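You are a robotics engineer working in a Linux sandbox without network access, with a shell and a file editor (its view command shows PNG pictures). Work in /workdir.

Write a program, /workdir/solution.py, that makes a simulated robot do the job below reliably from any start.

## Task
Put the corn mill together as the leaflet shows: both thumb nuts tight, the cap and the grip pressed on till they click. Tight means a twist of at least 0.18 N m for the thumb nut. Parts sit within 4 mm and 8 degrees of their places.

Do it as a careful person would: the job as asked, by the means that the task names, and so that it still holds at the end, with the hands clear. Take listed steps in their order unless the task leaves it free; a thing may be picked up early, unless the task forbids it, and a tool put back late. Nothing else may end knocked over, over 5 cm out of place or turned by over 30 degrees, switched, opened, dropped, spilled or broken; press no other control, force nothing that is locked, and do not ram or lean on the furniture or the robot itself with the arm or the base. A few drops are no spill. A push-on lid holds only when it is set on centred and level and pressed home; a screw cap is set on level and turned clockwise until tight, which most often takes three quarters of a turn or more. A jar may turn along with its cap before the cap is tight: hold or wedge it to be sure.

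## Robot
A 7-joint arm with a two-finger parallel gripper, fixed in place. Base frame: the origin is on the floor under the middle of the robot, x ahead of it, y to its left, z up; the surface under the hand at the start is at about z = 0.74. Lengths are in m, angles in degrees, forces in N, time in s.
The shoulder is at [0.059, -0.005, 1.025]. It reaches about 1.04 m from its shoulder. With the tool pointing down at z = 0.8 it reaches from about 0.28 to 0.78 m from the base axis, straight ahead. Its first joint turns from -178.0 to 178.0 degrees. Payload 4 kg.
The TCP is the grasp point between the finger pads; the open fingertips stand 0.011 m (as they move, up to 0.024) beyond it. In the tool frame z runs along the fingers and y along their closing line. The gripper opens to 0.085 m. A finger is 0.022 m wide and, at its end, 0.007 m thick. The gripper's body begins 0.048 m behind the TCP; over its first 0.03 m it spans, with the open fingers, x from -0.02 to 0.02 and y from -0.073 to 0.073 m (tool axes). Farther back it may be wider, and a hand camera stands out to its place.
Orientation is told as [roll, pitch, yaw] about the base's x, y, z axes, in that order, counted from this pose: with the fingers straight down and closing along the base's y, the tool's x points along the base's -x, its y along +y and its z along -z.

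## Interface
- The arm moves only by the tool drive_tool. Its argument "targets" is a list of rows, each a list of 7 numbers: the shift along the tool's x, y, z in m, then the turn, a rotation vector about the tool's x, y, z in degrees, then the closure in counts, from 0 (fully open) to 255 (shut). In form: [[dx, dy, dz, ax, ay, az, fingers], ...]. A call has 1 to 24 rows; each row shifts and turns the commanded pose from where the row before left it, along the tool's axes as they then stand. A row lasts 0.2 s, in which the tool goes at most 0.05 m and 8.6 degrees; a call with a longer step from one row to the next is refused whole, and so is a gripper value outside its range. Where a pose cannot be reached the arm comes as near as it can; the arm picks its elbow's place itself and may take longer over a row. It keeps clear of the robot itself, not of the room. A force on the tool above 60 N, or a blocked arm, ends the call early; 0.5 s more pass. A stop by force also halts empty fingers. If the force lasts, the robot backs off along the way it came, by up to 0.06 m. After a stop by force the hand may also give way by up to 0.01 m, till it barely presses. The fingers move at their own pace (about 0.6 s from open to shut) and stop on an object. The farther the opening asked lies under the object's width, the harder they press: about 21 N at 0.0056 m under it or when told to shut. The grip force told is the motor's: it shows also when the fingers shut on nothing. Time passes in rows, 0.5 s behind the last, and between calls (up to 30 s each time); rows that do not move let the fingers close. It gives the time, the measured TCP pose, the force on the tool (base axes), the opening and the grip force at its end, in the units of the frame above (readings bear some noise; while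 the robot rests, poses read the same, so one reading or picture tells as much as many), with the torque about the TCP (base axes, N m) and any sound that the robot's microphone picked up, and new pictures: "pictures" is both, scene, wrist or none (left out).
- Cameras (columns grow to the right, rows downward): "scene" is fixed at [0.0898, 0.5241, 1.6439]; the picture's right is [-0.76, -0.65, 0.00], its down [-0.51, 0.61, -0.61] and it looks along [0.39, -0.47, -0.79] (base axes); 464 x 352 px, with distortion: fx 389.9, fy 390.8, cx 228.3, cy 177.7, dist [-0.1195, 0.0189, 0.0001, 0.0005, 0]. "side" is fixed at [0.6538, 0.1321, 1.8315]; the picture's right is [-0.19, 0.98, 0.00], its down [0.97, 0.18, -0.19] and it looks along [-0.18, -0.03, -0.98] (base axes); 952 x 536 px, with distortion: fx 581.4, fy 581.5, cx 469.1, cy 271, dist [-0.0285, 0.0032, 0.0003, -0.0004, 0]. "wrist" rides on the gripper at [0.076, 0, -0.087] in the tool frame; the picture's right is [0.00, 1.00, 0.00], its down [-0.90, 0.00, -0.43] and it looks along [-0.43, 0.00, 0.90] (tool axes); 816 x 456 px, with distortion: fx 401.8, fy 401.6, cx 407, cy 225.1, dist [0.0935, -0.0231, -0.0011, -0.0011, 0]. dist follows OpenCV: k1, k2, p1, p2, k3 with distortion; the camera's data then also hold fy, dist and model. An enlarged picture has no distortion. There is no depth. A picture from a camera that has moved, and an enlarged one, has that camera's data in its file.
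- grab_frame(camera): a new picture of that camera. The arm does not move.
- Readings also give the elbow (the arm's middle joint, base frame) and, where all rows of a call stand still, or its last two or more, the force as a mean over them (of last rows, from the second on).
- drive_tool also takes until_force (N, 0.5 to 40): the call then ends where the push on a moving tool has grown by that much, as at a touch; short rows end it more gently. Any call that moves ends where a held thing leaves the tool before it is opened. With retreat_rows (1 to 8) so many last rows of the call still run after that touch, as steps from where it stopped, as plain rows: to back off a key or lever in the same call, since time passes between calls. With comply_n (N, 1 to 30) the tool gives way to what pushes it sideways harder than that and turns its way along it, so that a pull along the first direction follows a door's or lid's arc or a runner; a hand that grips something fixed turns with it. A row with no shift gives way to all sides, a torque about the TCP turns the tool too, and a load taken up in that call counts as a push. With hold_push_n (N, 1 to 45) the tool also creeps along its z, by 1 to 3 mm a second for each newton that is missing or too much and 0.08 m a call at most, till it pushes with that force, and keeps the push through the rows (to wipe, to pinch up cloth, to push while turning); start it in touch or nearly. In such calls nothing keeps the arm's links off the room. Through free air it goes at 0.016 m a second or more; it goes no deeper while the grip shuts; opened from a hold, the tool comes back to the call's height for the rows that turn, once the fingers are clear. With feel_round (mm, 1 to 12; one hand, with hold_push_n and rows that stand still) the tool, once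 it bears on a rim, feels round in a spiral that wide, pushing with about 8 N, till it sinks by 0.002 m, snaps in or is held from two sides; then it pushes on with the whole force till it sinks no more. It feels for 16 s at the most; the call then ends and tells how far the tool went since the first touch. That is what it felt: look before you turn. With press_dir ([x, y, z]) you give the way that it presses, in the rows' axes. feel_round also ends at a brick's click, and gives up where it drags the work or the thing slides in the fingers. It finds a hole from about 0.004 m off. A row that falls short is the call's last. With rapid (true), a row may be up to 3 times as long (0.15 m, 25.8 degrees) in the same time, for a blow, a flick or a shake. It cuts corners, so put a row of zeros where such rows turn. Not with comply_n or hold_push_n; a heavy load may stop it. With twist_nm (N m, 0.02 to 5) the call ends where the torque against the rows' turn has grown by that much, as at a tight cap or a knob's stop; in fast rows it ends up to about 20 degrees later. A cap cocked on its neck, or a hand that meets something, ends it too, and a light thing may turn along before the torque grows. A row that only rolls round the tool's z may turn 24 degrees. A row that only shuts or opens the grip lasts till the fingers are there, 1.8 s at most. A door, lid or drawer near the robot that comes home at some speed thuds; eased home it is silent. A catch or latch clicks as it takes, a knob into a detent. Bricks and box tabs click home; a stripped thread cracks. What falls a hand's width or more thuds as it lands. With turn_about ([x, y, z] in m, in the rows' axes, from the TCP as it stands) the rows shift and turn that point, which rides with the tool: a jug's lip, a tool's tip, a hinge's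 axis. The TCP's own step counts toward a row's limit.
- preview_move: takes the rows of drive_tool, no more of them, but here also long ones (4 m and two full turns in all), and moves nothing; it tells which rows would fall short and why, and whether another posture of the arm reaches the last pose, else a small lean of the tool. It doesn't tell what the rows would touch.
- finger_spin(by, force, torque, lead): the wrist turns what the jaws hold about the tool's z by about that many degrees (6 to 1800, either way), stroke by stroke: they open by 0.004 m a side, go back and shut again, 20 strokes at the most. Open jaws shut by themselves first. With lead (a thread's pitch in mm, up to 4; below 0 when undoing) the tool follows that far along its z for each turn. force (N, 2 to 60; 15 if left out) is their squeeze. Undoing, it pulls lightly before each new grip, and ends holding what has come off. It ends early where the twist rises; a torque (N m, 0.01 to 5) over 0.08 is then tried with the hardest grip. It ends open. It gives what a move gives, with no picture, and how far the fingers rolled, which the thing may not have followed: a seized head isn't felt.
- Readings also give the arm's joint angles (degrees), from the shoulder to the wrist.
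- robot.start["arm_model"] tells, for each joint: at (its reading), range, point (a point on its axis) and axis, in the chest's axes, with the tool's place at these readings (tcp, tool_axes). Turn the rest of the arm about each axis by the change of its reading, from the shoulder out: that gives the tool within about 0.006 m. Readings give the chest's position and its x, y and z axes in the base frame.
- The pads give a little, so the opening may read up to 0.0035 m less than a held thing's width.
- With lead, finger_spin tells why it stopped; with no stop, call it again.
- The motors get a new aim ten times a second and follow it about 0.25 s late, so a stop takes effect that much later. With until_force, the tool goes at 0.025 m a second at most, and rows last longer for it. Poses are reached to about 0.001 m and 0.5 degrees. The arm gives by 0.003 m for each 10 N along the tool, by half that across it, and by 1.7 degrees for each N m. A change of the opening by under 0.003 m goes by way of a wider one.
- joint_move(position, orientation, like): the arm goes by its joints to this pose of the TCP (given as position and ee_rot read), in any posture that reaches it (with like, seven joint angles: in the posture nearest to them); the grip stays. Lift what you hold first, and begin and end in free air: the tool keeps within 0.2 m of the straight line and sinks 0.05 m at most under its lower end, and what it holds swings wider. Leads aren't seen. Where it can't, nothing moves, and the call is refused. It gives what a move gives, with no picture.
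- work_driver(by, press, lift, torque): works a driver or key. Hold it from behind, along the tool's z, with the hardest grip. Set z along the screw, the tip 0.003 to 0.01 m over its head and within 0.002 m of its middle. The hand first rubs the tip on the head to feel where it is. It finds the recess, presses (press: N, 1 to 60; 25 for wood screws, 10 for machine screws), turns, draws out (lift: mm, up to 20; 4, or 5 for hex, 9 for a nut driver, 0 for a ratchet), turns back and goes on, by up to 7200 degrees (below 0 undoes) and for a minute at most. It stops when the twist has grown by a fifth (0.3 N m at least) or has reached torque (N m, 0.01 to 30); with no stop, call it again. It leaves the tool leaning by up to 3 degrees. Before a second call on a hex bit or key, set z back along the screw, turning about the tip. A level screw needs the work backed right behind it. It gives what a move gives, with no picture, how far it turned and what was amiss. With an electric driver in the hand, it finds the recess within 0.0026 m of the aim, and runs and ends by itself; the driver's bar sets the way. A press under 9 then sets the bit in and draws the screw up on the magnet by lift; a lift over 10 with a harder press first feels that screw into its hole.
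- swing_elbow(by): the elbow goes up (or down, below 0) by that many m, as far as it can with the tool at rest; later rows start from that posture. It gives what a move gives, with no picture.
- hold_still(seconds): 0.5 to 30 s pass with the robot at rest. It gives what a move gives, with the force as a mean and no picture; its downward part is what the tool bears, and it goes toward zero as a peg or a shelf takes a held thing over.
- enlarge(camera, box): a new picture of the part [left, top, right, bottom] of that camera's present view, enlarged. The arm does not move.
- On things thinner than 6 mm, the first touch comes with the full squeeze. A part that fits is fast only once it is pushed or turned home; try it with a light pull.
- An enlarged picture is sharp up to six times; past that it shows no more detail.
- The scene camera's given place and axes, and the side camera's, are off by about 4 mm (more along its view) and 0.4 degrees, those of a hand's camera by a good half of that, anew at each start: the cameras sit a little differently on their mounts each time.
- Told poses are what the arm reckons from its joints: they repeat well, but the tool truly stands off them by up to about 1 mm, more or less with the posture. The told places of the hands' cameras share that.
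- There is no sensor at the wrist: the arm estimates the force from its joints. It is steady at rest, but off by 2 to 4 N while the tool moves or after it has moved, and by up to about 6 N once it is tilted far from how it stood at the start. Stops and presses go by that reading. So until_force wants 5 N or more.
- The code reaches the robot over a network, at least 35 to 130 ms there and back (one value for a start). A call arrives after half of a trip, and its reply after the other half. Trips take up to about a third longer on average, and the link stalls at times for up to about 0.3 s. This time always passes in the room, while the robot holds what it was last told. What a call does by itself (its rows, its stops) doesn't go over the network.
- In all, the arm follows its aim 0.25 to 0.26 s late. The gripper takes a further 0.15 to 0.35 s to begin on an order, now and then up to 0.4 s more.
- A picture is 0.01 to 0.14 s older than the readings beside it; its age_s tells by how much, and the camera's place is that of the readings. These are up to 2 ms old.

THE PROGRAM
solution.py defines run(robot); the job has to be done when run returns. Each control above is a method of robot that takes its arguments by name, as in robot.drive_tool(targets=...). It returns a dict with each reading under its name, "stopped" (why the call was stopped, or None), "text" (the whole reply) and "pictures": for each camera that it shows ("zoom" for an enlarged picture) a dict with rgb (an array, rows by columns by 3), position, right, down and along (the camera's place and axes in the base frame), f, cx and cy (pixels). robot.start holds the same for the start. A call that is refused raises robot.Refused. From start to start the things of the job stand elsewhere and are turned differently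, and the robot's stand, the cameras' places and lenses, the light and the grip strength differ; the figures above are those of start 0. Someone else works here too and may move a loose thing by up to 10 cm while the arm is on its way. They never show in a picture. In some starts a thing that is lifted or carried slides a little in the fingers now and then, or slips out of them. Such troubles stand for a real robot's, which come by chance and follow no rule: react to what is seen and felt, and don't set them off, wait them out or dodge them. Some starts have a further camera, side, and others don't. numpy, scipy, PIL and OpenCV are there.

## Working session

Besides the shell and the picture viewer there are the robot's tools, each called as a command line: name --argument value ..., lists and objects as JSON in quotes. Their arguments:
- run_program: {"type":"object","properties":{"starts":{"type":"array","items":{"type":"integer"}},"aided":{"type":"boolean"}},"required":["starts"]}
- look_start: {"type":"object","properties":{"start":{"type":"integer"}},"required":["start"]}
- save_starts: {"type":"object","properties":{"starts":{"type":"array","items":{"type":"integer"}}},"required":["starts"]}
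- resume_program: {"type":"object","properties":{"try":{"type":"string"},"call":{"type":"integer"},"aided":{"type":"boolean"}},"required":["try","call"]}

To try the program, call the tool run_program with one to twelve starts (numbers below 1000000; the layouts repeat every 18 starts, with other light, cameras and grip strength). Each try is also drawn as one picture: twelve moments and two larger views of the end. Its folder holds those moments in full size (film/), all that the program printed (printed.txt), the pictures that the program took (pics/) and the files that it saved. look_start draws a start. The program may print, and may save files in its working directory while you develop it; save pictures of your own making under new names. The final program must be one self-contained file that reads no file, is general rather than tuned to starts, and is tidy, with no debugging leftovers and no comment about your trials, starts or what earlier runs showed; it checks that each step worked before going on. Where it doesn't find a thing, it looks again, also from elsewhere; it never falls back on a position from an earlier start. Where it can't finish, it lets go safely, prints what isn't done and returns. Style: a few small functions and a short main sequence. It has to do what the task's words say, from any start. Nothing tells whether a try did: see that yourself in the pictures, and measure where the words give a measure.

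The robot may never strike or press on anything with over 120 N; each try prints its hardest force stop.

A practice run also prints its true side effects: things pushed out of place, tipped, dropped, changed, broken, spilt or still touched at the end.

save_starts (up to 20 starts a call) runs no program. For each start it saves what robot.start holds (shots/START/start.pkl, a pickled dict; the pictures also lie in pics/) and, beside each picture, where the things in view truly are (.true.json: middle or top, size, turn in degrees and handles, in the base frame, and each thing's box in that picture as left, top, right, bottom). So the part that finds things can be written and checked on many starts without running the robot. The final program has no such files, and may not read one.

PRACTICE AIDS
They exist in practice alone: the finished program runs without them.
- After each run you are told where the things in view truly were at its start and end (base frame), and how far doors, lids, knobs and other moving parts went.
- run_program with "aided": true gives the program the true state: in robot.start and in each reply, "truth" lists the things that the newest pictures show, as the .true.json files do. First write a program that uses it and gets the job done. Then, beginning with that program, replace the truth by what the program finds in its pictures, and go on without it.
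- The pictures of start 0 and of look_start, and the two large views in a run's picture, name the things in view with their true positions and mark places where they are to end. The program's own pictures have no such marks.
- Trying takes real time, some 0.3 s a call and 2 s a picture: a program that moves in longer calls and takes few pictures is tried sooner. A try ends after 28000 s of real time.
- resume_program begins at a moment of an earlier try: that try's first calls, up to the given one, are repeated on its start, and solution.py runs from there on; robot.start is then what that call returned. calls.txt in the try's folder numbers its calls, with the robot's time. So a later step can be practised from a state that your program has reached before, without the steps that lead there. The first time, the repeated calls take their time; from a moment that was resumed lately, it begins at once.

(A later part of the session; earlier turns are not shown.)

```bash
cd /workdir; cat src/50_bench.py; cat src/60_handle.py
```

```text
# ---------------------------------------------------------------- the bench: what stands where, and ways round it

HOVER = 0.02
Plan = collections.namedtuple("Plan", "cost grasp start spare goal")
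Bump = collections.namedtuple("Bump", "T reach cost")


def slant_cost(tools, roll=90):
    """What it costs to have the tool slant in these poses; its closing line may be roll degrees off level."""
    tilt = np.degrees(np.arccos(np.clip(-tools[..., 2, 2], -1, 1)))
    allowed = (tilt < 62) & (np.abs(tools[..., 2, 1]) <= np.sin(np.radians(roll)))
    return np.where(allowed, (tilt / 40) ** 2 + (tilt / 55) ** 4, np.inf)


class Bench:
    """What is known of the things on the table; held is the part in the fingers, and hold its pose in them."""

    def __init__(self, robot):
        self.robot, self.arm, self.mount, self.lens = robot, Arm(robot), Mount(), robot.start["pictures"]["wrist"]
        self.mill, self.parts = Thing("mill", BODY, "grey", 180), mill_parts()
        self.leaflet, self.boards = Thing("leaflet", LEAFLET, "grey"), [Thing("board", BOARD, "wood", 90) for _ in "ab"]
        self.leaflet.rests, self.napkin = tipped(X, -30), Thing("napkin", None, "red")
        self.tower = Thing("tower", TOWER, "grey")
        self.scenery, self.footing = [self.leaflet, self.napkin, self.tower, *self.boards], []
        self.held, self.hold, self.grasp, self.refused, self.bumps = None, None, None, [], []

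    def loose(self):
        return [part for part in self.parts if not part.mounted]

    def shift_mill(self, T):
        for part in self.parts:
            if part.mounted:
                part.T = T @ inverse(self.mill.T) @ part.T
        self.mill.T = T

    def standing(self, *without):
        return [t for t in [self.mill, *self.parts, *self.scenery]
                if t.T is not None and t is not self.held and t not in without]

    def others(self, *without):
        return [(t.shape, t.T) for t in self.standing(*without)]

    def gap(self, shape, T, limit, without=(), table=True):
        """How near (m) a posed shape comes to the table and the things on it, up to the limit."""
        back = inverse(T)
        gap = min(limit, apply(T, shape.hull)[:, 2].min() - TABLE) if table else limit
        things = self.standing(*without)
        reach = shape.distance(apply(back, np.array([t.middle for t in things]))) if things else []
        for thing, distance in zip(things, reach):
            if distance < thing.shape.radius + gap:
                gap = thing.shape.gap_to(apply(inverse(thing.T) @ T, shape.cloud), gap) if thing in self.scenery \
                    else shape.gap_to(apply(back @ thing.T, thing.shape.cloud), gap)
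        return gap

    def passes(self, path, margin, floor=TABLE):
        """Whether the hand and its load keep the margin from everything, and stay over the floor level."""
        widths = {round(self.arm.width)} | (set() if self.held else {round(self.arm.opening)})
        bodies = [(hand(w), np.eye(4)) for w in widths] + ([(self.held.shape, self.hold)] if self.held else [])
        return all(self.arm.strain(T) < 1.35 and apply(T @ offset, shape.hull)[:, 2].min() > floor
                   and self.gap(shape, T @ offset, margin) >= margin for T in path for shape, offset in bodies)

    def raised(self, T, level):
        """The pose lifted toward a level as far as the joints allow, and drawn in as far as the reach asks."""
        arm, inward = self.arm, unit((self.arm.shoulder - T[:3, 3]) * [1, 1, 0])
        for height in np.linspace(max(level - T[2, 3], 0), 0, 9):
            lifted = shifted(T, height * Z)
            while arm.joints(lifted)[1] > arm.upper + arm.fore - 0.012:
                lifted = shifted(lifted, 0.005 * inward)
            if arm.strain(lifted) < 1.2:
                break
        return lifted

    def routes(self, start, end):
        """Lists of poses in the air to sweep through, the lowest and most direct first."""
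        def drawn_in(T, level):
            yaw = heading(swing(T[:3, 2], -Z) @ T[:3, 1]) - 90
            spot = self.arm.shoulder * [1, 1, 0] + 0.45 * unit((T[:3, 3] - self.arm.shoulder) * [1, 1, 0])
            return pose(spot + level * Z, turn(Z, yaw) @ DOWN)

        for detour in (False, True):
            for level in np.arange(min(start[2, 3], end[2, 3]), 1.25, 0.025):
                a, b = self.raised(start, level), self.raised(end, level)
                yield [a, drawn_in(a, level), drawn_in(b, level), b] if detour else [a, b]

    def way_to(self, T):
        """The stops of the best free route to a pose."""
        start = self.arm.aim
        for margin, floor in ((0.02, 0.035 if self.held else 0.1), (0.006, 0.02)):
            for stops in self.routes(start, T):
                slanted = [p for a, b in ((stops[0], start), (stops[-1], T)) for p in line(a, b, 0.02)[:-1]
                           if np.linalg.norm((a - b)[:2, 3]) > 0.012]
                swept = self.arm.sweep(stops, 0.025, 10)
                if self.passes(swept, margin, TABLE + floor) and self.passes(slanted, 3 * MM):
                    return stops
        self.bumps.append(Bump(T, 0.13, 5))
        raise Trouble("no free way for the hand")

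    def cross(self, T, opening=None):
        """Goes to a pose in free air, over whatever stands between; the fingers take a new opening on the way."""
        arm, start, before = self.arm, self.arm.aim, self.arm.opening
        arm.opening = after = before if opening is None else opening
        far = np.linalg.norm(T[:3, 3] - start[:3, 3]) > 0.1 or angle_of(inverse(start) @ T) > 20
        if not far and self.passes(line(start, T, 0.01, 4)[:-1], 3 * MM):
            return arm.move(T)
        stops = self.way_to(T)
        arm.lift_elbow()
        path = line(start, stops[0], 0.04)
        if after != before:
            arm.opening = before
            arm.follow(path)
            arm.opening, path = after, []
        path += [stops[0]] + arm.sweep(stops, *((0.04, 8) if self.held else (0.09, 18))) + [stops[-1]]
        arm.follow(path + line(stops[-1], T, 0.04), **({} if self.held else {"rapid": True}))
        arm.lift_elbow()

    def go_overhead(self, azimuth=35, distance=0.49, height=1.3):
        """Lifts the hand and takes its camera over the table, in the arm's usual posture."""
        arm, R = self.arm, turn(Z, azimuth) @ turn(Y, -7) @ turn(Z, 90) @ DOWN
        T = pose(arm.shoulder * [1, 1, 0] + turn(Z, azimuth) @ [distance, 0, height], R) @ inverse(CAMERA)
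        if arm.aim[2, 3] < 1.1:
            arm.move(self.raised(arm.aim, 1.12))
        if arm.opening < OPEN and not self.held:
            arm.fingers(OPEN)
        if not (arm.aim[2, 3] > 1.0 and arm.unwind(T)):
            with contextlib.suppress(Trouble):
                self.cross(T)
            if not arm.unwind(T):
                arm.unroll()
                self.cross(T)

    def travel(self, T, opening=None):
        """Goes to a pose in free air; an arm that has wound itself up on the way unwinds overhead and comes again."""
        arm = self.arm
        self.cross(T, opening)
        if not arm.is_at(T) or arm.twisted() and not self.held:
            note(self, f"TWISTED in travel {arm.is_at(T)} {arm.reading['joint angles']} {((arm.pose - T)[:3, 3] / MM).round()}")
            opening = arm.opening
            self.go_overhead(heading(T[:3, 3] - arm.shoulder))
            self.cross(T, opening)
        if not arm.is_at(T):
            self.bumps.append(Bump(T, 0.13, 5))
            raise Trouble("the hand falls short of its goal")

    def picture(self, points=None, margin=0.01):
        """A new picture from the hand, enlarged on the points."""
        box = [0, 0, *self.lens["rgb"].shape[1::-1]]
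        if points is not None:
            local = apply(inverse(self.arm.pose @ CAMERA), points)
            pixels = local[:, :2] / local[:, 2:] * self.lens["f"] + [self.lens["cx"], self.lens["cy"]]
            rim = margin * self.lens["f"] / local[:, 2].min()
            size = np.array(box[2:])
            low, high = np.clip(pixels.min(0) - rim, 0, size), np.clip(pixels.max(0) + rim, 0, size)
            half = size / 2 * np.clip(((high - low) / size).max(), 0.2, 1)
            middle = np.clip((low + high) / 2, half, size - half)
            box = [int(v) for v in (*(middle - half), *(middle + half))]
        view = View(self.robot.enlarge(camera="wrist", box=box)["pictures"]["zoom"], self.mount)
        view.tool = pose(self.arm.pose[:3, 3], view.told[:3, :3] @ CAMERA[:3, :3].T)
        view.told = view.tool @ CAMERA
        view.covers = [(hand(round(self.arm.width)), view.tool)]
        return view

    # ------------------------------------------------------------ choosing grasps

    def pose_cost(self, T):
        """The cost of a tool pose by its slant and the arm's strain; endless if out of reach."""
        strain = self.arm.strain(T) if slant_cost(T) < np.inf else 1
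        return 1.5 * strain ** 2 + slant_cost(T) if strain < 1 else np.inf

    def bump_cost(self, T):
        """The cost of a pose near one that the hand has failed to reach or to grasp at."""
        return sum(b.cost for b in self.bumps
                   if np.linalg.norm(T[:3, 3] - b.T[:3, 3]) < b.reach and angle_of(inverse(T) @ b.T) < 25)

    def room_cost(self, thing, T, width, ways, spare):
        """The cost of the hand's nearness to things while it holds at T, and opens by spare mm a side."""
        wide, gap = min(round(width + 2 * spare), 85), 6 * MM
        for shape, at in [(hand(wide), T), (hand(round(width)), T)] + [(hand(wide), shifted(T, w)) for w in ways]:
            gap = self.gap(shape, at, gap, [thing], table=False)
            low = apply(at, shape.hull)[:, 2].min() - TABLE
            if min(gap, low) < 1.2 * MM:
                return np.inf
        return 2 * (1 - gap / (6 * MM)) ** 2

    def best(self, thing, width, tools, ways, spares, bound):
        """The cheapest of the tool poses at which to hold a thing: (cost, its index, spare)."""
        choice, costs = (bound, None, None), slant_cost(tools, thing.roll)
        for i in np.flatnonzero(costs < bound):
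            costs[i] = self.pose_cost(tools[i]) + self.bump_cost(tools[i])
        for i, (spare, extra) in itertools.product(np.argsort(costs), spares):
            if costs[i] + extra < choice[0]:
                path = ways(tools[i])
                if (strain := max(self.arm.strain(shifted(tools[i], w)) for w in path)) < 1:
                    cost = costs[i] + extra + 3 * max(strain - 0.55, 0)
                    cost += self.room_cost(thing, tools[i], width, path, spare)
                    choice = min(choice, (cost, i, spare), key=lambda c: c[0])
        return choice

    def best_place(self, thing, grasp, goals, entry, bound=np.inf):
        """The cheapest of the goals for a thing held by this grasp: (cost, goal or None)."""
        def ways(T):
            return [-s * T[:3, 2] for s in (0.015, 0.04)] + [(entry + HOVER * Z) * s for s in (0.15, 0.3, 0.6, 1)]

        cost, index, _ = self.best(thing, grasp.width, np.reshape(goals, (-1, 4, 4)) @ grasp.T, ways, [(2.5, 0)], bound)
        return cost, None if index is None else goals[index]

    def plan(self, thing, goals, entry=0 * Z, lean=180, bound=14, makeshift=False):
        """The cheapest way to take a thing to one of the goals, or None."""
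        def ways(T):
            return [-s * T[:3, 2] for s in (0.012, 0.03, 0.06)] + [0.02 * Z] + [0.05 * Z] * makeshift

        choice, goals = None, np.reshape(goals, (-1, 4, 4))
        starts = np.array([thing.T] if makeshift else thing.alike(thing.T))
        for grasp in pinches(thing.shape, thing.T) if makeshift else thing.grasps:
            spent = grasp.cost + slant_cost(goals @ grasp.T, thing.roll).min(initial=np.inf)
            if spent < bound and abs(grasp.lean) <= lean and grasp.misses(thing.shape, 3.5):
                spares = [(7, 0)] * grasp.misses(thing.shape, 7) + [(3.5, 0.6)]
                taking, index, spare = self.best(thing, grasp.width, starts @ grasp.take, ways, spares, bound - spent)
                if index is not None:
                    putting, goal = self.best_place(thing, grasp, goals, entry, bound - grasp.cost - taking)
                    if goal is not None:
                        bound = grasp.cost + taking + putting
                        choice = Plan(bound, grasp, starts[index], spare, goal)
        return choice


# ---------------------------------------------------------------- taking and putting

def forget(thing):
    thing.T, thing.score, thing.mounted = None, None, False


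def pick_up(bench, part, plan):
    """Takes a part as planned, after a last look at it. Returns the plan's goal."""
    arm, grasp, part.T = bench.arm, plan.grasp, plan.start
    depth = fingertip(grasp.width) * MM - apply(inverse(grasp.take), part.shape.hull)[:, 2].min()
    bench.travel(bench.raised(backed(part.T @ grasp.take, max(0.06, depth + 0.012)), 0),
                 min(grasp.width + 2 * plan.spare, OPEN))
    view = bench.picture(apply(part.T, part.shape.hull), 0.02)
    T, matched = fit(part.shape, part.T, [view], spread([3, 3, 0.3], [0.3, 0.3, 3]), others=bench.others(part))
    note(bench, f"pick {part.name} cost {plan.cost:.1f} lean {grasp.lean} seen {matched:.2f}/{part.score:.2f} {((T - part.T)[:3, 3] / MM).round(1)}")
    if matched < 0.55 * part.score:
        forget(part)
        raise Trouble(f"the {part.name} is not where it was")
    part.T, tool = T, T @ grasp.take
    bench.bumps.append(Bump(tool, 0.02, 2.5))
    for T in (backed(tool, 0.022), tool):
        if arm.feel(T, 8, 5 * MM) and np.linalg.norm(arm.pose[:3, 3] - tool[:3, 3]) > 2.5 * MM:
            forget(part)
            raise Trouble(f"the fingers met something on their way to the {part.name}")
        arm.settle(T, within=0.5 * MM)
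    arm.fingers(0)
    bench.grasp = grasp
    if not holding(bench) or arm.width > grasp.width + 2.5:
        note(bench, f" width {arm.width:.1f}")
        forget(part)
        raise Trouble(f"the fingers did not shut on the {part.name} as they should")
    bench.held, bench.hold = part, inverse(grasp.T)
    arm.move(shifted(arm.aim, 0.02 * Z), 0.01)
    bench.bumps.pop()
    return plan.goal


def holding(bench):
    """Whether the fingers press on something about as wide as the grasp."""
    return bench.arm.width > max(0.7 * bench.grasp.width - 1.5, 1.5) and bench.arm.reading["grip_force"] > 8


def check_hold(bench, view):
    """Finds how the part lies in the fingers, also if it has slid or turned in them."""
    part, pinch = bench.held, view.tool @ pose((fingertip(bench.arm.width) - 6) * MM * Z)
    expected, others = view.tool @ bench.hold, bench.others()

    def tried(start, loose, reaches):
        T, matched = fit(part.shape, start, [view], loose, reaches, others, view.tool[:3, :3],
                         pivot=apply(inverse(start), pinch[:3, 3]))
        slide = (T @ inverse(expected) @ pinch - pinch)[:3, 3]
        upward = min(slide[2], -slide @ pinch[:3, 2])
        return T, matched - 30 * max(upward - 2.5 * MM, 0)

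    if not holding(bench):
        raise Trouble(f"the {part.name} has left the fingers")
    T, matched = tried(expected, spread([1.2, 0.3, 0.7], [0.3, 1.5, 0.3]), (2, 1, 0.5, 0.3))
    first = better = matched  # dev
    if matched < max(0.84 * part.score, 0.56):
        length, _, depth = np.ptp(apply(bench.hold, part.shape.hull), axis=0) / MM
        loose, steps = spread([3, 0.3, 3], [4, 6, 1]), int(length / 25) + 1
        starts = [pinch @ pose(np.array([6 * x, 0, z]) * MM, turn(Y, a)) @ inverse(pinch) @ expected
                  for x in range(-steps, steps + 1) for z in np.arange(-2, 0.5 * depth + 12, 6)
                  for a in (-20, -8, 0, 8, 20) if abs(x) < 2 or abs(a) < 10]
        rough = sorted((tried(start, loose, (3, 1.5)) for start in starts), key=lambda c: -c[1])
        slid, better = max((tried(start, loose, (1.5, 0.7, 0.4)) for start, _ in rough[:10]), key=lambda c: c[1])
        if better > matched + 0.13:
            T, matched = slid, better
    change = inverse(view.tool) @ T @ inverse(bench.hold)  # dev
    note(bench, f" hold {first:.2f} {better:.2f} w {bench.arm.width:.1f} {(change[:3, 3] / MM).round(1)} {np.degrees(rotvec(change[:3, :3])).round(1)}")
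    if matched > 0.3:
        bench.hold = inverse(view.tool) @ T


def hover(bench, goal, entry):
    """Holds the part clear of its goal, and sees how it lies in the fingers. Returns the picture of both."""
    part = bench.held
    bench.travel(shifted(goal, entry + HOVER * Z) @ inverse(bench.hold))
    view = bench.picture(np.vstack([apply(T, part.shape.hull) for T in (bench.arm.pose @ bench.hold, goal)]), 0.025)
    check_hold(bench, view)
    view.covers.append((part.shape, view.tool @ bench.hold))
    return view


def present_grasp(bench):
    return Grasp(inverse(bench.hold), bench.grasp.width, 0, 0)


def insist_on_grasp(bench, goal, entry):
    """Objects to a part that has slid so far in the fingers that the hand cannot take it to its goal."""
    slip = bench.grasp.T @ bench.hold
    degrees, aside = (7, 7 * MM) if bench.held.shape.radius > 0.035 else (4, 2.5 * MM)
    slid = max(tilt_of(slip) / degrees, np.linalg.norm(slip[:2, 3]) / aside)
    if slid > 2 or slid > 1 and bench.best_place(bench.held, present_grasp(bench), [goal], entry)[1] is None:
        raise Trouble(f"the {bench.held.name} has slid in the fingers")


def aim_at(bench, goal, base, view):
    """The goal on a base, as the base's place in the picture has it."""
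    loose = spread([1.2, 1.2, 0.2], [0.05, 0.05, 0.3 if base is bench.mill else 3])
    T, matched = fit(base.shape, base.T, [view], loose, (2, 1, 0.5, 0.3), bench.others(base))
    note(bench, f" base {matched:.2f} {((T - base.T)[:3, 3] / MM).round(1)}")
    if matched < 0.3:
        bench.mill.score = None
        raise Trouble(f"the {base.name} is not where it was")
    return T @ inverse(base.T) @ goal


def lower(bench, goal, heights, up=Z, beyond=7 * MM):
    """Lowers the held part till it rests, taking aim anew over each height. Returns how far over the goal it is."""
    arm, tool = bench.arm, goal @ inverse(bench.hold)
    for height in heights:
        if arm.feel(shifted(tool, (height + 4 * MM) * up), step=5 * MM):
            break
        arm.settle(shifted(tool, (height + 4 * MM) * up), bench.hold[:3, 3])
    else:
        arm.feel(shifted(tool, -beyond * up))
    note(bench, f" down {(((arm.pose @ bench.hold) - goal)[:3, 3] / MM).round(1)}")
    return height_over(bench, goal, up)


def height_over(bench, goal, up=Z):
    """How far the held part is over its goal."""
    if not holding(bench):
        raise Trouble(f"the {bench.held.name} has left the fingers")
    return (bench.arm.pose @ bench.hold - goal)[:3, 3] @ up


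def let_go(bench):
    arm, part = bench.arm, bench.held
    part.T, bench.held = arm.pose @ bench.hold, None
    arm.fingers(min(bench.grasp.width + 6, OPEN))
    arm.feel(backed(arm.aim, 0.02), 12, 5 * MM)
    arm.move(bench.raised(backed(arm.aim, 0.045), 0), 0.02)


def put_down(bench, goal):
    """Sets the held part on the table at the goal, and looks how it came to rest."""
    part = bench.held
    hover(bench, goal, 0 * Z)
    if abs(lower(bench, goal, [0.002], beyond=0.02)) > 0.017:
        bench.refused.append((PILLAR, pose(goal[:3, 3])))
        raise Trouble(f"the {part.name} found no level place")
    let_go(bench)
    view = bench.picture(apply(goal, part.shape.hull), 0.02)
    part.T, matched = fit(part.shape, goal, [view], FLAT, others=bench.others(part))
    note(bench, f" put {matched:.2f} {((part.T - goal)[:3, 3] / MM).round(1)}")
    if matched < 0.8 * part.score or tilt_of(goal) > 10:
        part.score = None
        inspect(bench, part)


def in_the_way(shape, T, zones, margin):
    return any(zone.gap_to(apply(inverse(place) @ T, shape.cloud), margin) < margin for zone, place in zones)


def free_spots(bench, part, zones):
    """Spots on the table in easy reach, outside the zones; the roomiest and handiest come first."""
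    known = np.vstack([apply(t.T, t.shape.hull) for t in bench.standing()] + bench.footing)
    table, spots = cv2.boxPoints(cv2.minAreaRect(np.float32(known[:, :2]))), []
    for reach, azimuth in itertools.product(np.arange(0.34, 0.65, 0.02), range(-85, 60, 3)):
        spot = bench.arm.shoulder * [1, 1, 0] + turn(Z, azimuth) @ [reach, 0, TABLE]
        if cv2.pointPolygonTest(table, tuple(spot[:2]), True) > 0 and len(levels_near(bench, spot, 0.025)) == 1:
            room = min([bench.gap(PILLAR, pose(spot), 0.09, [part, *bench.boards], False)] +
                       [0.03 + zone.gap_to(apply(inverse(T), spot + PILLAR.cloud), 1) for zone, T in zones])
            if room > 0.042:
                spots.append((2 * abs(reach - 0.48) + 0.4 * np.linalg.norm(spot - part.middle) - 6 * room, spot))
    return [spot for _, spot in sorted(spots, key=lambda c: c[0])]


def free_places(bench, part, zones, rest=np.eye(3)):
    """Poses in which a part rests level and clear of everything, on a few spots."""
    def fits(T):
        points = apply(T, part.shape.hull)
        rim = np.vstack([points + 0.008 * way for way in (X, -X, Y, -Y)])
        return np.ptp(level_under(bench, rim)) == 0 and not in_the_way(part.shape, T, zones, 0.014) \
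            and bench.gap(part.shape, T, 0.03, [part, *bench.boards], False) >= 0.03

    places, used = [], []
    for spot in free_spots(bench, part, zones):
        if len(used) < 4 and all(np.linalg.norm(spot - other) > 0.07 for other in used):
            turned = (part.resting(turn(Z, yaw) @ rest, spot, levels_near(bench, spot)[0]) for yaw in range(0, 360, 30))
            if found := list(filter(fits, turned)):
                places += found
                used.append(spot)
    return places


def leading_on(bench, part, places, *onward):
    """The best few of the places from which a part can go on; onward holds the terms of that plan."""
    now, found = part.T, []
    for part.T in places:
        if len(found) < 8 and (plan := bench.plan(part, *onward)):
            found.append((plan.cost, shifted(part.T, 2 * MM * Z)))
    part.T = now
    return [T for _, T in sorted(found, key=lambda c: c[0])[:4]]


def way_up(bench, part, zones, onward):
    """The plan that stands a part upright on a free place, or else brings it a step nearer to that."""
    places = free_places(bench, part, zones)
    if onward and tilt_of(part.T) < 3:
        places = leading_on(bench, part, places, *onward) or places
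    plan = bench.plan(part, places)
    if plan or tilt_of(part.T) < 45:
        return plan
    places += [T for R in part.rocks for T in free_places(bench, part, zones, R)]
    lying = min(part.rests, key=lambda R: between(R[2], part.T[2, :3]))
    for rests in (part.rests[1:], [lying], []):
        if plan := bench.plan(part, places):
            return plan
        places = [T for R in rests for T in leading_on(bench, part, free_places(bench, part, zones, R), places)]


def set_aside(bench, part, zones=(), onward=()):
    """Stands a part upright on a free place, or lays it halfway there, or moves a neighbour that hems it in."""
    zones = [*zones, *bench.refused, *drawer_way(bench, bench.mill.T)]
    if plan := way_up(bench, part, zones, onward):
        return put_down(bench, pick_up(bench, part, plan))
    gaps = [(p.shape.distance(apply(inverse(p.T), part.middle)), p) for p in bench.loose() if p.score and p is not part]
    for gap, neighbour in sorted(gaps, key=lambda c: c[0]):
        around = Shape([rod(part.shape.radius / MM + 80, -50, 100)]), pose(part.middle)
        if gap < part.shape.radius + 0.08 and (
                plan := bench.plan(neighbour, free_places(bench, neighbour, [*zones, around]))):
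            return put_down(bench, pick_up(bench, neighbour, plan))
    if plan := bench.plan(part, free_places(bench, part, zones, part.levelled(part.T)), bound=18, makeshift=True):
        return put_down(bench, pick_up(bench, part, plan))
    raise Trouble(f"no way to take hold of the {part.name}")


def fetch(bench, part, goals, entry):
    """Takes a part so that it can go to one of the goals, by way of a free place if need be. Returns that goal."""
    for dearest in (6, 8, 8, 8, 8, 8):
        if not part.score:
            search(bench, [part])
        if plan := bench.plan(part, goals, entry, part.lean, dearest):
            return pick_up(bench, part, plan)
        set_aside(bench, part, onward=(goals, entry, part.lean, 8))
    raise Trouble(f"no grasp takes the {part.name} to its place")


def recover(bench):
    """Gets the hand empty and clear of everything after a trouble."""
    arm, part = bench.arm, bench.held
    if part and holding(bench):
        arm.move(bench.raised(arm.aim, arm.aim[2, 3] + 0.04), 0.01)
        grasp, zones = present_grasp(bench), bench.refused + drawer_way(bench, bench.mill.T)
        goals = (bench.best_place(part, grasp, free_places(bench, part, zones, rest), 0 * Z)[1] for rest in part.rests)
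        put_down(bench, next((goal for goal in goals if goal is not None), part.T))
    else:
        if part:
            forget(part)
            part.fell = apply(arm.pose @ bench.hold, part.shape.middle)
        bench.held = None
        arm.fingers(min(max(arm.width + 6, arm.opening), OPEN))
        arm.feel(backed(arm.aim, 0.02), 12, 5 * MM)
    arm.move(bench.raised(arm.aim, 1.06))
```

```bash
cd /workdir; sed -n 195,330p runs/037_start244/calls.txt | cut -c1-110 | awk 'NR%1==0' | head -140
```

```text
195 379.8 s enlarge
196 389.7 s drive_tool
197 389.9 s enlarge
198 392.3 s drive_tool
199 392.4 s enlarge
200 409.9 s drive_tool
201 410.0 s enlarge
202 412.6 s drive_tool
203 412.7 s enlarge
204 422.2 s drive_tool
205 422.3 s enlarge
206 425.7 s drive_tool
207 425.7 s enlarge
208 431.8 s drive_tool
209 432.7 s swing_elbow
210 433.6 s swing_elbow
211 434.4 s swing_elbow
212 434.5 s enlarge
213 435.4 s swing_elbow
214 436.2 s swing_elbow
215 437.1 s swing_elbow
216 439.2 s drive_tool
217 439.2 s enlarge
218 450.6 s drive_tool
219 453.6 s drive_tool
220 454.6 s drive_tool
221 455.7 s swing_elbow
222 457.6 s drive_tool
223 457.7 s enlarge
224 459.5 s drive_tool
225 460.4 s drive_tool
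226 461.5 s drive_tool
227 461.6 s enlarge
228 463.4 s drive_tool
229 464.3 s drive_tool
230 465.4 s drive_tool
231 465.5 s enlarge
232 467.6 s joint_move
233 467.6 s enlarge
234 469.2 s joint_move
235 469.3 s enlarge
236 471.0 s joint_move
237 471.0 s enlarge
238 472.6 s joint_move
239 472.7 s enlarge
240 481.9 s drive_tool
241 482.0 s enlarge
242 484.2 s drive_tool
243 484.3 s enlarge
244 500.9 s drive_tool
245 502.1 s swing_elbow
246 502.1 s enlarge
247 504.9 s drive_tool
248 506.3 s swing_elbow
249 506.4 s enlarge
250 516.7 s drive_tool
251 516.7 s enlarge
252 520.0 s drive_tool
253 520.9 s swing_elbow
254 521.8 s swing_elbow
255 522.6 s swing_elbow
256 522.6 s enlarge
257 523.6 s swing_elbow
258 524.4 s swing_elbow
259 525.3 s swing_elbow
260 531.3 s drive_tool
261 532.2 s swing_elbow
262 533.0 s swing_elbow
263 533.9 s swing_elbow
264 533.9 s enlarge
265 534.9 s swing_elbow
266 535.7 s swing_elbow
267 536.6 s swing_elbow
268 538.7 s drive_tool
269 538.7 s enlarge
270 549.6 s drive_tool
271 554.9 s joint_move
272 555.0 s enlarge
273 555.7 s drive_tool
274 557.8 s joint_move
275 557.9 s enlarge
276 558.7 s drive_tool
277 560.6 s joint_move
278 560.7 s enlarge
279 561.5 s drive_tool
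280 563.8 s joint_move
281 563.8 s enlarge
282 564.6 s drive_tool
283 566.6 s joint_move
284 566.7 s enlarge
285 579.6 s drive_tool
286 579.7 s enlarge
287 582.3 s drive_tool
288 583.5 s swing_elbow
289 583.6 s enlarge
290 601.9 s drive_tool
291 601.9 s enlarge
292 605.3 s drive_tool
293 605.3 s enlarge
294 611.5 s drive_tool
295 612.3 s swing_elbow
296 613.2 s swing_elbow
297 614.0 s swing_elbow
298 614.1 s enlarge
299 615.0 s swing_elbow
300 615.9 s swing_elbow
301 616.8 s swing_elbow
302 618.9 s drive_tool
303 618.9 s enlarge
304 629.0 s drive_tool
305 630.3 s drive_tool
306 631.1 s drive_tool
307 631.9 s drive_tool
308 637.2 s joint_move
309 637.3 s enlarge
310 639.2 s joint_move
311 639.3 s enlarge
312 641.0 s joint_move
313 641.1 s enlarge
314 643.1 s joint_move
315 643.2 s enlarge
316 646.5 s joint_move
317 646.5 s enlarge
318 648.5 s joint_move
319 648.6 s enlarge
320 656.1 s drive_tool
321 656.2 s enlarge
322 658.4 s drive_tool
323 658.4 s enlarge
324 673.0 s drive_tool
325 673.0 s enlarge
326 678.5 s drive_tool
327 680.5 s swing_elbow
328 680.5 s enlarge
329 689.9 s drive_tool
330 689.9 s enlarge
```

```bash
cd /workdir; cat src/20_parts.py; cat src/30_fit.py
```

```text
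# ---------------------------------------------------------------- the mill's parts and the hand

TABLE = 0.74
POST, CRANK_ARM = 68, 95  # From the mill's axis to a post, and to the crank's pin (mm).

BODY = Shape([Box(-84.3, 84.3, -74.3, 74.3, 0, 12), Box(-81.7, 81.7, -65.7, 65.7, 74.3, 82),
              Box(-70, -30, -60, 60, 12, 74.3), Box(30, 70, -60, 60, 12, 74.3), Box(-30, 30, -60, 60, 56, 74.3),
              Box(-30, 30, 48, 60, 12, 56), tube(29, 35.9, 82, 92),
              *(rod(7, 82, 152.4, x=x) for x in (-POST, POST)), *(rod(3, 152.4, 171, x=x) for x in (-POST, POST))],
             gap=2.5)
DRAWER = Shape([Box(-27.8, -24.2, -33, 61, 0, 40), Box(24.2, 27.8, -33, 61, 0, 40), Box(-24.2, 24.2, 57.4, 61, 0, 40),
                Box(-24.2, 24.2, -33, -29.4, 0, 40), Box(-24.2, 24.2, -29.4, 57.4, 0, 4),
                Box(-27.8, 27.8, -41, -33, 0, 40),
                Lathe([(0, 0), (4, 0), (4, 9), (8.5, 10.3), (8.5, 19.3), (0, 19.3)], y=-41, z=20.5, R=turn(X, 90))],
               gap=2)
RING = Shape([tube(19.6, 28, 0, 25.5)])
SPINDLE = Shape([Lathe([(0, 0), (17.5, 0), (17.5, 2.7), (6, 28.2), (6, 99), (0, 99)]),
                 Box(-3.8, 3.8, -3.8, 3.8, 99, 115), rod(2.5, 115, 125.6)], gap=1.2)
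HOPPER = Shape([Lathe([(29.3, 0), (32.3, 0), (32.3, 16.4), (50.4, 38.5), (50.4, 52), (47.1, 52), (47.1, 40),
                       (29.3, 17.5)])], gap=2)
BAR = Shape([Box(-82, 82, -12, 12, 0, 10)], [hole(r, x, z, side) for r, x in ((6.5, 0), (3.6, POST), (3.6, -POST))
                                             for z, side in ((10, 1), (0, -1))])
NUT = Shape([Lathe([(3.3, 0), (8, 0), (8, 4.8), (13.6, 4.8), (13.6, 14.4), (13.1, 15.5), (3.3, 15.5)])], gap=1)
CRANK = Shape([Box(-12, 12, -12, -4.2, 0, 14), Box(-12, 12, 4.2, 12, 0, 14), Box(-12, -4.2, -4.2, 4.2, 0, 14),
               Box(4.2, 12, -4.2, 4.2, 0, 14), Box(12, 90, -6.6, 6.6, 0, 10), rod(11.6, 0, 10, x=CRANK_ARM),
               rod(3.5, 10, 30, x=CRANK_ARM)])
CAP = Shape([Lathe([(2.8, 0), (10.8, 0), (10.8, 13), (9.3, 16), (4.5, 18.6), (0, 19), (0, 12), (2.8, 12)])], gap=1)
GRIP = Shape([Lathe([(4, 0), (11.9, 0), (11.9, 23.5), (15, 27.5), (15, 35.7), (12.6, 39.2), (6, 41.7), (0, 42), (0, 22),
                     (4, 22)])], gap=1)
BOARD = Shape([Box(-125, 125, -125, 125, 0, 12)], gap=4)
LEAFLET = Shape([Box(-210, 210, 0, 4, 3, 303)], gap=5)

# The spindle's tip, the room that the finished mill takes over its body, and a mark for a spot on the table.
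PIN = Shape([rod(2.5, 117, 126.4)], gap=0.5)
TOWER = Shape([rod(51, 92, 144), Box(-82, 82, -14, 14, 152, 178), Box(-12, 107, -12, 12, 178, 218)])
PILLAR = Shape([rod(1, 0, 150)])

# The hand camera's place in the tool frame, and the widest opening of the fingers (mm).
CAMERA = pose(np.array([75.6, 0, -87.6]) * MM, turn(Y, -25.49) @ turn(Z, 90))
OPEN = 85.2


def fingertip(width):
    """How far (mm) the fingertips stand beyond the TCP at this opening (mm)."""
    return np.sqrt(57 ** 2 - ((width - 11) / 2) ** 2) - 32.9


def pads(width):
    """The finger pads at this opening (mm), as the hand camera sees them."""
    tip, inner = fingertip(width), width / 2
    sides = [sorted([s * inner, s * (inner + 6.75)]) for s in (-1, 1)]
    return Shape([Box(-11, 11, *y, tip - 37.5, tip - 2.5) for y in sides],
                 [seam([11, y, tip - 37.5], [11, y, tip - 2.5], X) for y in (inner + 1.6, -inner - 1.6)], gap=1)


@functools.cache
def hand(width):
    """The gripper at this opening (mm), with the wrist and the camera."""
    tip, inner = fingertip(width), width / 2
    joint, heel = np.array([inner + 7.2, tip - 44.2]), np.array([inner + 25.1, tip - 50.7])
    knuckle = np.radians(-6.8 + 45.8 * (1 - width / OPEN))
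    elbow = np.array([30.6 + 31.7 * np.cos(knuckle), -83.8 + 31.7 * np.sin(knuckle)])
    links = [((12.7, -77.3), joint, 6, 19.5), (joint, heel, 6.5, 9), (heel, elbow, 6.5, 13.5),
             (elbow, (30.6, -83.8), 6.5, 13.5)]
    solids = [Box(-20, 20, -38, 38, -100, -62), rod(43, -145, -82), rod(48, -340, -145),
              Box(-60, 0, -19, 19, -135, -85), Box(40, 104, -25, 25, -135, -76), Box(0, 92, -55, 55, -215, -150)]
    for s in (-1, 1):
        solids += [Box(-11, 11, *sorted([s * inner, s * (inner + 7)]), tip - 37.5, tip),
                   Box(-7.5, 7.5, *sorted([s * (inner + 7), s * (inner + 13.5)]), tip - 44, tip - 7)]
        solids += [Link(np.multiply(a, (s, 1)), np.multiply(b, (s, 1)), r, half) for a, b, r, half in links]
    return Shape(solids)


class Grasp:
    """T is where the tool stands in a part's frame when it holds it, and take where it stands before it shuts."""

    def __init__(self, T, width, lean, cost, take=None):
        self.T, self.width, self.lean, self.cost, self.take = T, width, lean, cost, T if take is None else take

    @functools.cache
    def misses(self, shape, spare):
        """Whether the hand is clear of the shape while it is open by spare mm a side."""
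        opened = hand(min(round(self.width + 2 * spare), 85))
        return bool(opened.gap_to(apply(inverse(self.take), shape.cloud), MM) >= MM)


def grasps(width, low, high, spot=(0, 0), flat=0, wanted=12, cost=0.0, both=False, tips=None):
    """Grasps that close along the part's y on a face from height low to high, flat mm to each side of spot."""
    face = np.array([(x, z) for x in np.linspace(-flat, flat, 5) for z in np.linspace(low, high, 25)])
    found = []
    for lean, side, tip in itertools.product((0, 12, -12, 24, -24, 35, -35, 45, -45, 60, -60, 75, -75, 90, -90),
                                             (0, 4, -4, 7, -7), tips or np.arange(low - 2, high - 2, 2.0)):
        R = turn(Y, lean) @ DOWN
        end = np.array([0, 0, tip]) + side * R[:, 0] + 5 * (abs(lean) > 60) * R[:, 2]
        across, back = ((face - end[::2]) @ R[::2, k] for k in (0, 2))
        touching = face[(np.abs(across) < 10.5) & (back < -0.5) & (back > -35)]
        length = np.ptp(touching[:, 1]) if len(touching) else 0
        if length >= 0.38 * wanted and (side * lean > 0 or not side or abs(lean) >= 45):
            T = pose((end + [*spot, 0] - fingertip(width) * R[:, 2]) * MM, R)
            price = cost + 3 * max(0, 1 - length / wanted) + (lean / 50) ** 2 + abs(side) / 12 + 0.01 * (high - tip)
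            found += [Grasp(T @ pose(R=turn(Z, a)), width, lean, price) for a in ((0, 180) if both else (0,))]
    return found


def turned(found, R, about=(0, 0, 0), lean=None):
    """The same grasps, turned about a point (mm) of the part; lean then tells from which side they come."""
    pivot = pose(np.array(about) * MM)
    return [Grasp(pivot @ pose(R=R) @ inverse(pivot) @ g.T, g.width, lean or g.lean, g.cost) for g in found]


def all_round(found, about):
    """The grasps, and the same from below."""
    return found + turned(found, turn(Y, 180), about, 180)


def askew(found, spot):
    """The grasps that lean far, begun at a slant about the spot: the part swings in line as the fingers shut."""
    pivot = pose(np.r_[spot, 0] * MM)
    return [Grasp(g.T, g.width, g.lean, g.cost + 2, pivot @ pose(R=turn(Z, a)) @ inverse(pivot) @ g.T)
            for g in found if abs(g.lean) in (35, 45) for a in (-14, 14)]


def pinches(shape, at):
    """Makeshift grasps of a shape as it lies, tried at random: wherever the pads would close on it squarely."""
    luck, found, floor = np.random.default_rng(), [], apply(at, shape.hull)[:, 2].min()
    for spot in apply(at, luck.choice(shape.cloud, 2500)):
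        R = turn(Z, luck.uniform(0, 360)) @ turn(Y, luck.uniform(-55, 55)) @ DOWN
        tip = spot + luck.uniform(3, 12) * MM * R[:, 2]
        T = inverse(at) @ pose([*tip[:2], max(tip[2], floor + (3 + 11 * abs(R[2, 0])) * MM)], R)
        local = apply(inverse(T), shape.cloud) / MM
        reached = local[(np.abs(local - [0, 0, -18]) < [9, 60, 16]).all(1)]
        if len(reached) > 10:
            ends = [reached[side > side.max() - 0.6] for side in (-reached[:, 1], reached[:, 1])]
            square = min(shape.distance(apply(T, (end + 3 * way) * MM)).max() for end, way in zip(ends, (-Y, Y)))
            a, b = ends[0].mean(0), ends[1].mean(0)
            if square > 2.75 * MM and 3 < (width := b[1] - a[1]) < 72:
                cost = 6 + between(b - a, Y) / 12 + np.linalg.norm((a + b) / 2 - local.mean(0)) / 25
                found.append(Grasp(T @ pose(np.array([0, (a[1] + b[1]) / 2, -fingertip(width)]) * MM), width, 0, cost))
    return sorted(found, key=lambda g: g.cost)


class Thing:
    """A thing on the table: T is its pose if known, and score how well it matched in a close look."""

    def __init__(self, name, shape, tint, period=360, rests=(), grasps=(), home=(0, 0, 0), entry=(0,), lean=0,
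                 rocks=()):
        """period is the turn about its z that changes nothing, rests are the other ways it can lie, and rocks
        the ways from which it settles upright. home is a part's place on the mill, entry the heights over it at
        which the part meets a close fit, and lean how far the hand may lean while putting it there."""
        self.name, self.shape, self.tint, self.period, self.rests = name, shape, tint, period, [np.eye(3), *rests]
        self.grasps, self.rocks, self.roll = sorted(grasps, key=lambda g: g.cost), rocks, 44 if rocks else 30
        self.good = 0.38 if name in ("spindle", "drawer") else 0.5
        self.home, self.entry, self.lean = pose(np.array(home) * MM), np.array(entry) * MM, lean
        self.T, self.score, self.mounted, self.misses, self.fell = None, None, False, [], None

    @property
    def middle(self):
        return apply(self.T, self.shape.middle)

    def alike(self, T):
        """The poses that look like T; for a round thing that leans, one of them has its y level."""
        if self.period < 90 and 2 < tilt_of(T) < 178:
            T = T @ pose(R=turn(Z, heading(T[2, :2])))
        return [T @ pose(R=turn(Z, a)) for a in range(0, 360, self.period)]

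    def levelled(self, T):
        """The turn in which it lies on a level that is nearest to the one of T."""
        ups = [A[:3, :3] @ R[2] for A in self.alike(T) for R in self.rests]
        return swing(min(ups, key=lambda up: between(up, Z)), Z) @ T[:3, :3]

    def resting(self, R, spot, level):
        """Its pose when it lies turned by R on a level, with its middle over the spot."""
        return pose(np.r_[(spot - R @ self.shape.middle)[:2], level - (self.shape.hull @ R[2]).min()], R)


def tipped(axis, *angles):
    return [turn(axis, a) for a in angles]


def edgewise(thickness, half, x):
    """Grasps across the thickness of a part that lies on either of its long sides."""
    found = grasps(thickness, -half, half, (x, 0), 9, 9, both=True)
    return [Grasp(pose(thickness / 2 * MM * Z) @ g.T, g.width, 90, g.cost)
            for a in (90, -90) for g in turned(found, turn(X, a))]


def mill_parts():
    """The loose parts, in the leaflet's order."""
    drawer, bar = all_round(grasps(56, 4, 40, (-30, 0), 8, 20, both=True), (-30, 0, 22)), edgewise(10, 12, 22)
    for spot in itertools.product((-15, 20), (-26, 26)):
        drawer += grasps(3.6, 20, 40, spot, 8, 16, 6, True, (22, 28))
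    drawer = turned(drawer + edgewise(40, 28, -25), turn(Z, 90))
    for x in (0, 22, -22, 40, -40):
        across = grasps(24, 0, 10, (x, 0), 9, 7, abs(x) / 40, True)
        bar += across + askew(across, (x, 0))
    crank = all_round(grasps(24, 0, 14, (0, 0), 9, 10, both=True), (0, 0, 7)) + edgewise(10, 6.6, 32) \
        + all_round(grasps(13.2, 0, 10, (32, 0), 9, 7, 1.0, True), (32, 0, 5)) \
        + turned(grasps(7, 12, 29, (0, -CRANK_ARM), wanted=14, cost=6, both=True), turn(Z, 90))
    hopper = grasps(4.6, 40, 52, (0, 48.3), wanted=10, both=True) \
        + turned(grasps(64.6, 0, 16, wanted=10), turn(Y, 180), (0, 0, 8), 180)
    nut = all_round(grasps(28, 5, 15, wanted=10), (0, 0, 10))
    return [Thing("drawer", DRAWER, "wood", 360, [*tipped(Y, 90, -90, 180), turn(X, -90)], drawer, (0, -26, 14),
                  (0,), 35, tipped(Y, 48, -48)),
            Thing("ring", RING, "grey", 15, tipped(Y, 90), grasps(55, 1, 25), (0, 0, 82), (10,), 35),
            Thing("spindle", SPINDLE, "grey", 15, tipped(Y, 97),
                  grasps(12, 45, 98, wanted=28, tips=range(50, 90, 6)), (0, 0, 82), (25.5,), 24),
            Thing("hopper", HOPPER, "copper", 15, tipped(Y, 65, 180), hopper, (0, 0, 92), (116, 16), 35),
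            Thing("bar", BAR, "red", 180, tipped(X, 90), bar, (0, 0, 152.4), (55.5, 19), 35, tipped(X, 52)),
            *(Thing("nut", NUT, "brass", 15, tipped(Y, 90, 180), nut, (x, 0, 162.4), (9,), 0) for x in (-POST, POST)),
            Thing("crank", CRANK, "grey", 360, [*tipped(X, 90, -90), *tipped(Y, -171, -90)], crank, (0, 0, 181),
                  (27,), 35, tipped(X, 48, -48)),
            Thing("cap", CAP, "brass", 15, tipped(Y, 90), grasps(22, 0, 13, wanted=9), (0, 0, 198.8), (9,), 0),
            Thing("grip", GRIP, "brown", 15, tipped(Y, 84),
                  grasps(30, 27, 36, wanted=8, tips=range(10, 30, 3)), (CRANK_ARM, 0, 191), (20,), 24)]

# ---------------------------------------------------------------- fitting shapes to pictures

class Mount:
    """The correction of the hand camera's told pose, and how well it is known."""

    def __init__(self):
        self.T, self.stiff = np.eye(4), np.diag(1 / spread(2.5, 0.3) ** 2)


class View:
    """An undistorted picture with its camera; covers are the posed shapes that may hide things in it."""

    def __init__(self, picture, mount, covers=()):
        right, down, along = (np.array(picture[k], float) for k in ("right", "down", "along"))
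        R = Rotation.from_matrix(np.stack([right, down, along], 1)).as_matrix()
        self.told, self.mount, self.covers = pose(picture["position"], R), mount, list(covers)
        self.rgb, self.f, self.centre = picture["rgb"], picture["f"], np.array([picture["cx"], picture["cy"]])
        self.size, self.slopes, self.sway = np.array(self.rgb.shape[1::-1]), {}, np.eye(4)

    @property
    def T(self):
        return self.told @ self.mount.T @ self.sway

    def project(self, points):
        local = apply(inverse(self.T), points)
        depth = np.maximum(local[..., 2], 1e-3)
        return local[..., :2] / depth[..., None] * self.f + self.centre, depth

    def shows(self, points, others=(), margin=3):
        pixels, _ = self.project(points)
        seen = ((pixels > margin) & (pixels < self.size - 1 - margin)).all(1)
        for shape, T in [*self.covers, *others]:
            back, index = inverse(T), np.flatnonzero(seen)
            seen[index] = ~shape.hides(apply(back, points[index]), apply(back, self.T[:3, 3]))
        return seen

    def gradients(self, blur):
        """The colour's slopes along columns and rows, in 1/8000 per width of the blur."""
        if blur not in self.slopes:
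            soft = cv2.GaussianBlur(np.log(self.rgb.astype(np.float32) + 25), (0, 0), blur)
            self.slopes[blur] = [cv2.Sobel(soft, -1, *d, scale=1000 * np.hypot(blur, 0.9)).astype(np.int16)
                                 for d in ((1, 0), (0, 1))]
        return self.slopes[blur]


def sample(image, pixels):
    """The image's values between its pixels."""
    flat = pixels.reshape(-1, 2).astype(np.float32)
    padded = np.resize(flat, (len(flat) // 512 + 1, 512, 2))
    values = cv2.remap(image, padded, None, cv2.INTER_LINEAR, borderMode=cv2.BORDER_REPLICATE)
    return values.reshape(-1, *image.shape[2:])[:len(flat)].reshape(pixels.shape[:-1] + image.shape[2:])


def edge_strength(view, pixels, normal, blur, faint=0.03):
    """The colour's slope along the normals, and from 0 to 1 how clearly an edge runs across them."""
    gx, gy = (sample(g, pixels) / np.float32(8000) for g in view.gradients(blur))
    nx, ny = normal[..., :1], normal[..., 1:]
    across, along = np.linalg.norm(gx * nx + gy * ny, axis=-1), np.linalg.norm(gy * nx - gx * ny, axis=-1)
    clean = np.maximum(across - 1.5 * along, 0)
    return across, clean ** 2 / (clean ** 2 + faint ** 2)


def projected_edges(view, rows, T):
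    """The pixels, normals, depths and weights of edge rows in a picture."""
    pixels, depth = view.project(apply(T, rows[:, :3]))
    step = view.project(apply(T, rows[:, :3] + rows[:, 3:6] * MM))[0] - pixels
    weight = rows[:, 13] / MM * np.minimum(np.linalg.norm(step, axis=1) * depth / view.f / MM, 1)
    return pixels, unit(step[:, ::-1] * [1, -1]), depth, weight


class Matches:
    """The picture's edges that lie across from each visible edge sample of a posed shape."""

    def __init__(self, view, shape, T, reach, others=()):
        rows = shape.outline(apply(inverse(T), view.T[:3, 3]))
        whole = projected_edges(view, rows, T)[3].sum()
        self.view, self.rows = view, rows[view.shows(apply(T, rows[:, :3]), others)]
        self.pixels, self.normal, _, self.weight = projected_edges(view, self.rows, T)
        self.share = self.weight.sum() / max(whole, 1e-9)
        self.scale = view.project(apply(T, shape.middle))[1] / view.f
        span = max(2.5 * reach / self.scale, 3)
        blur = 0.8 * 2 ** int(np.clip(np.log2(span / 7), 0, 2))
        steps = np.arange(-int(span / blur) - 1, int(span / blur) + 2) * blur
        normal = self.normal[:, None]
        raw, good = edge_strength(view, self.pixels[:, None] + steps[:, None] * normal, normal, blur)
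        a, b, c = raw[:, :-2], raw[:, 1:-1], raw[:, 2:]
        self.strength = good[:, 1:-1] * ((b > a) & (b >= c)) * (b / (raw.max(1, keepdims=True) + 1e-6)) ** 0.3
        self.offset = steps[1:-1] + blur * np.clip((c - a) / np.maximum(4 * b - 2 * a - 2 * c, 1e-6), -0.5, 0.5)

    def pull(self, T, width):
        """For each sample: how far (m) its edge lies off, and how sure that is."""
        moved = ((self.view.project(apply(T, self.rows[:, :3]))[0] - self.pixels) * self.normal).sum(1)
        off = (self.offset - moved[:, None]) * self.scale
        chance = self.strength * np.exp(-0.5 * (off / max(width, 0.8 * self.scale)) ** 2)
        total = chance.sum(1)
        return (chance * off).sum(1) / (total + 1e-9), total / (total + 0.15), chance.max(1, initial=0)

    def directions(self, T):
        """World points, and the unit moves of them that shift the samples across their edges."""
        points = apply(T, self.rows[:, :3])
        local = apply(inverse(self.view.T), points)
        across = np.c_[self.normal, -(self.normal * local[:, :2]).sum(1) / local[:, 2]]
        return points, (across * (self.view.f * self.scale / local[:, 2:])) @ self.view.T[:3, :3].T


def spread(shift, degrees):
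    """The expected error of a pose, from shifts in mm and turns in degrees."""
    return np.r_[np.broadcast_to(shift, 3) * MM, np.radians(np.broadcast_to(degrees, 3))]


def nudge(x):
    return pose(x[:3], cv2.Rodrigues(x[3:])[0])


def fit(shape, start, views, loose, reaches=(3, 1.5, 0.7, 0.4), others=(), axes=np.eye(3), learn=False, pivot=None):
    """Moves a shape from the start pose till its edges lie on those of the pictures.

    loose is the expected error of the start pose along and about the axes, at the pivot or else the middle; with
    learn, the camera's mount is corrected too. Returns the pose and the share of edges that match."""
    pivot = shape.middle if pivot is None else pivot
    frame, mount, mounted = pose(apply(start, pivot), axes), views[0].mount, views[0].mount.T
    sway = spread(0.25, 0.02) if len(views) > 1 else spread(1e-4, 1e-5)
    stiff = np.diag(1 / np.r_[loose, spread(1e-4, 1e-5), np.tile(sway, len(views))] ** 2)
    if learn:
        stiff[6:12, 6:12] = mount.stiff
    T, x = start, np.zeros(len(stiff))
    for reach in np.array(reaches) * MM:
        found = [Matches(view, shape, T, reach, others) for view in views]
        for width in reach * np.array([1.0, 1.0, 0.8, 0.7, 0.6]):
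            H, g = stiff.copy(), -stiff @ x
            for i, m in enumerate(found):
                off, sure, _ = m.pull(T, width)
                (points, across), eye = m.directions(T), m.view.T
                camera = -np.c_[across @ eye[:3, :3], np.cross(points - eye[:3, 3], across) @ eye[:3, :3]]
                J = np.c_[across @ axes, np.cross(points - apply(T, pivot), across) @ axes, camera, camera]
                w = m.weight * sure / (12 * max(width, 0.8 * m.scale) ** 2)
                index = np.r_[:12, 12 + 6 * i:18 + 6 * i]
                H[np.ix_(index, index)] += J.T @ (J * w[:, None])
                g[index] += J.T @ (w * off)
            x = x + 1.3 * np.linalg.solve(H, g)
            T = frame @ nudge(x[:6]) @ inverse(frame) @ start
            mount.T = mounted @ nudge(x[6:12] * learn)
            for i, view in enumerate(views):
                view.sway = nudge(x[12 + 6 * i:18 + 6 * i])
    if learn:
        mount.stiff = np.linalg.inv(np.linalg.inv(H)[6:12, 6:12] + np.diag(spread(0.1, 0.03) ** 2))
    matched = sum(m.weight @ m.pull(T, 0.5 * MM)[2] for m in found) / max(sum(m.weight.sum() for m in found), 1e-9)
    for view in views:
        view.sway = np.eye(4)
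    return T, matched * min(1, max(m.share for m in found) / 0.2)
```

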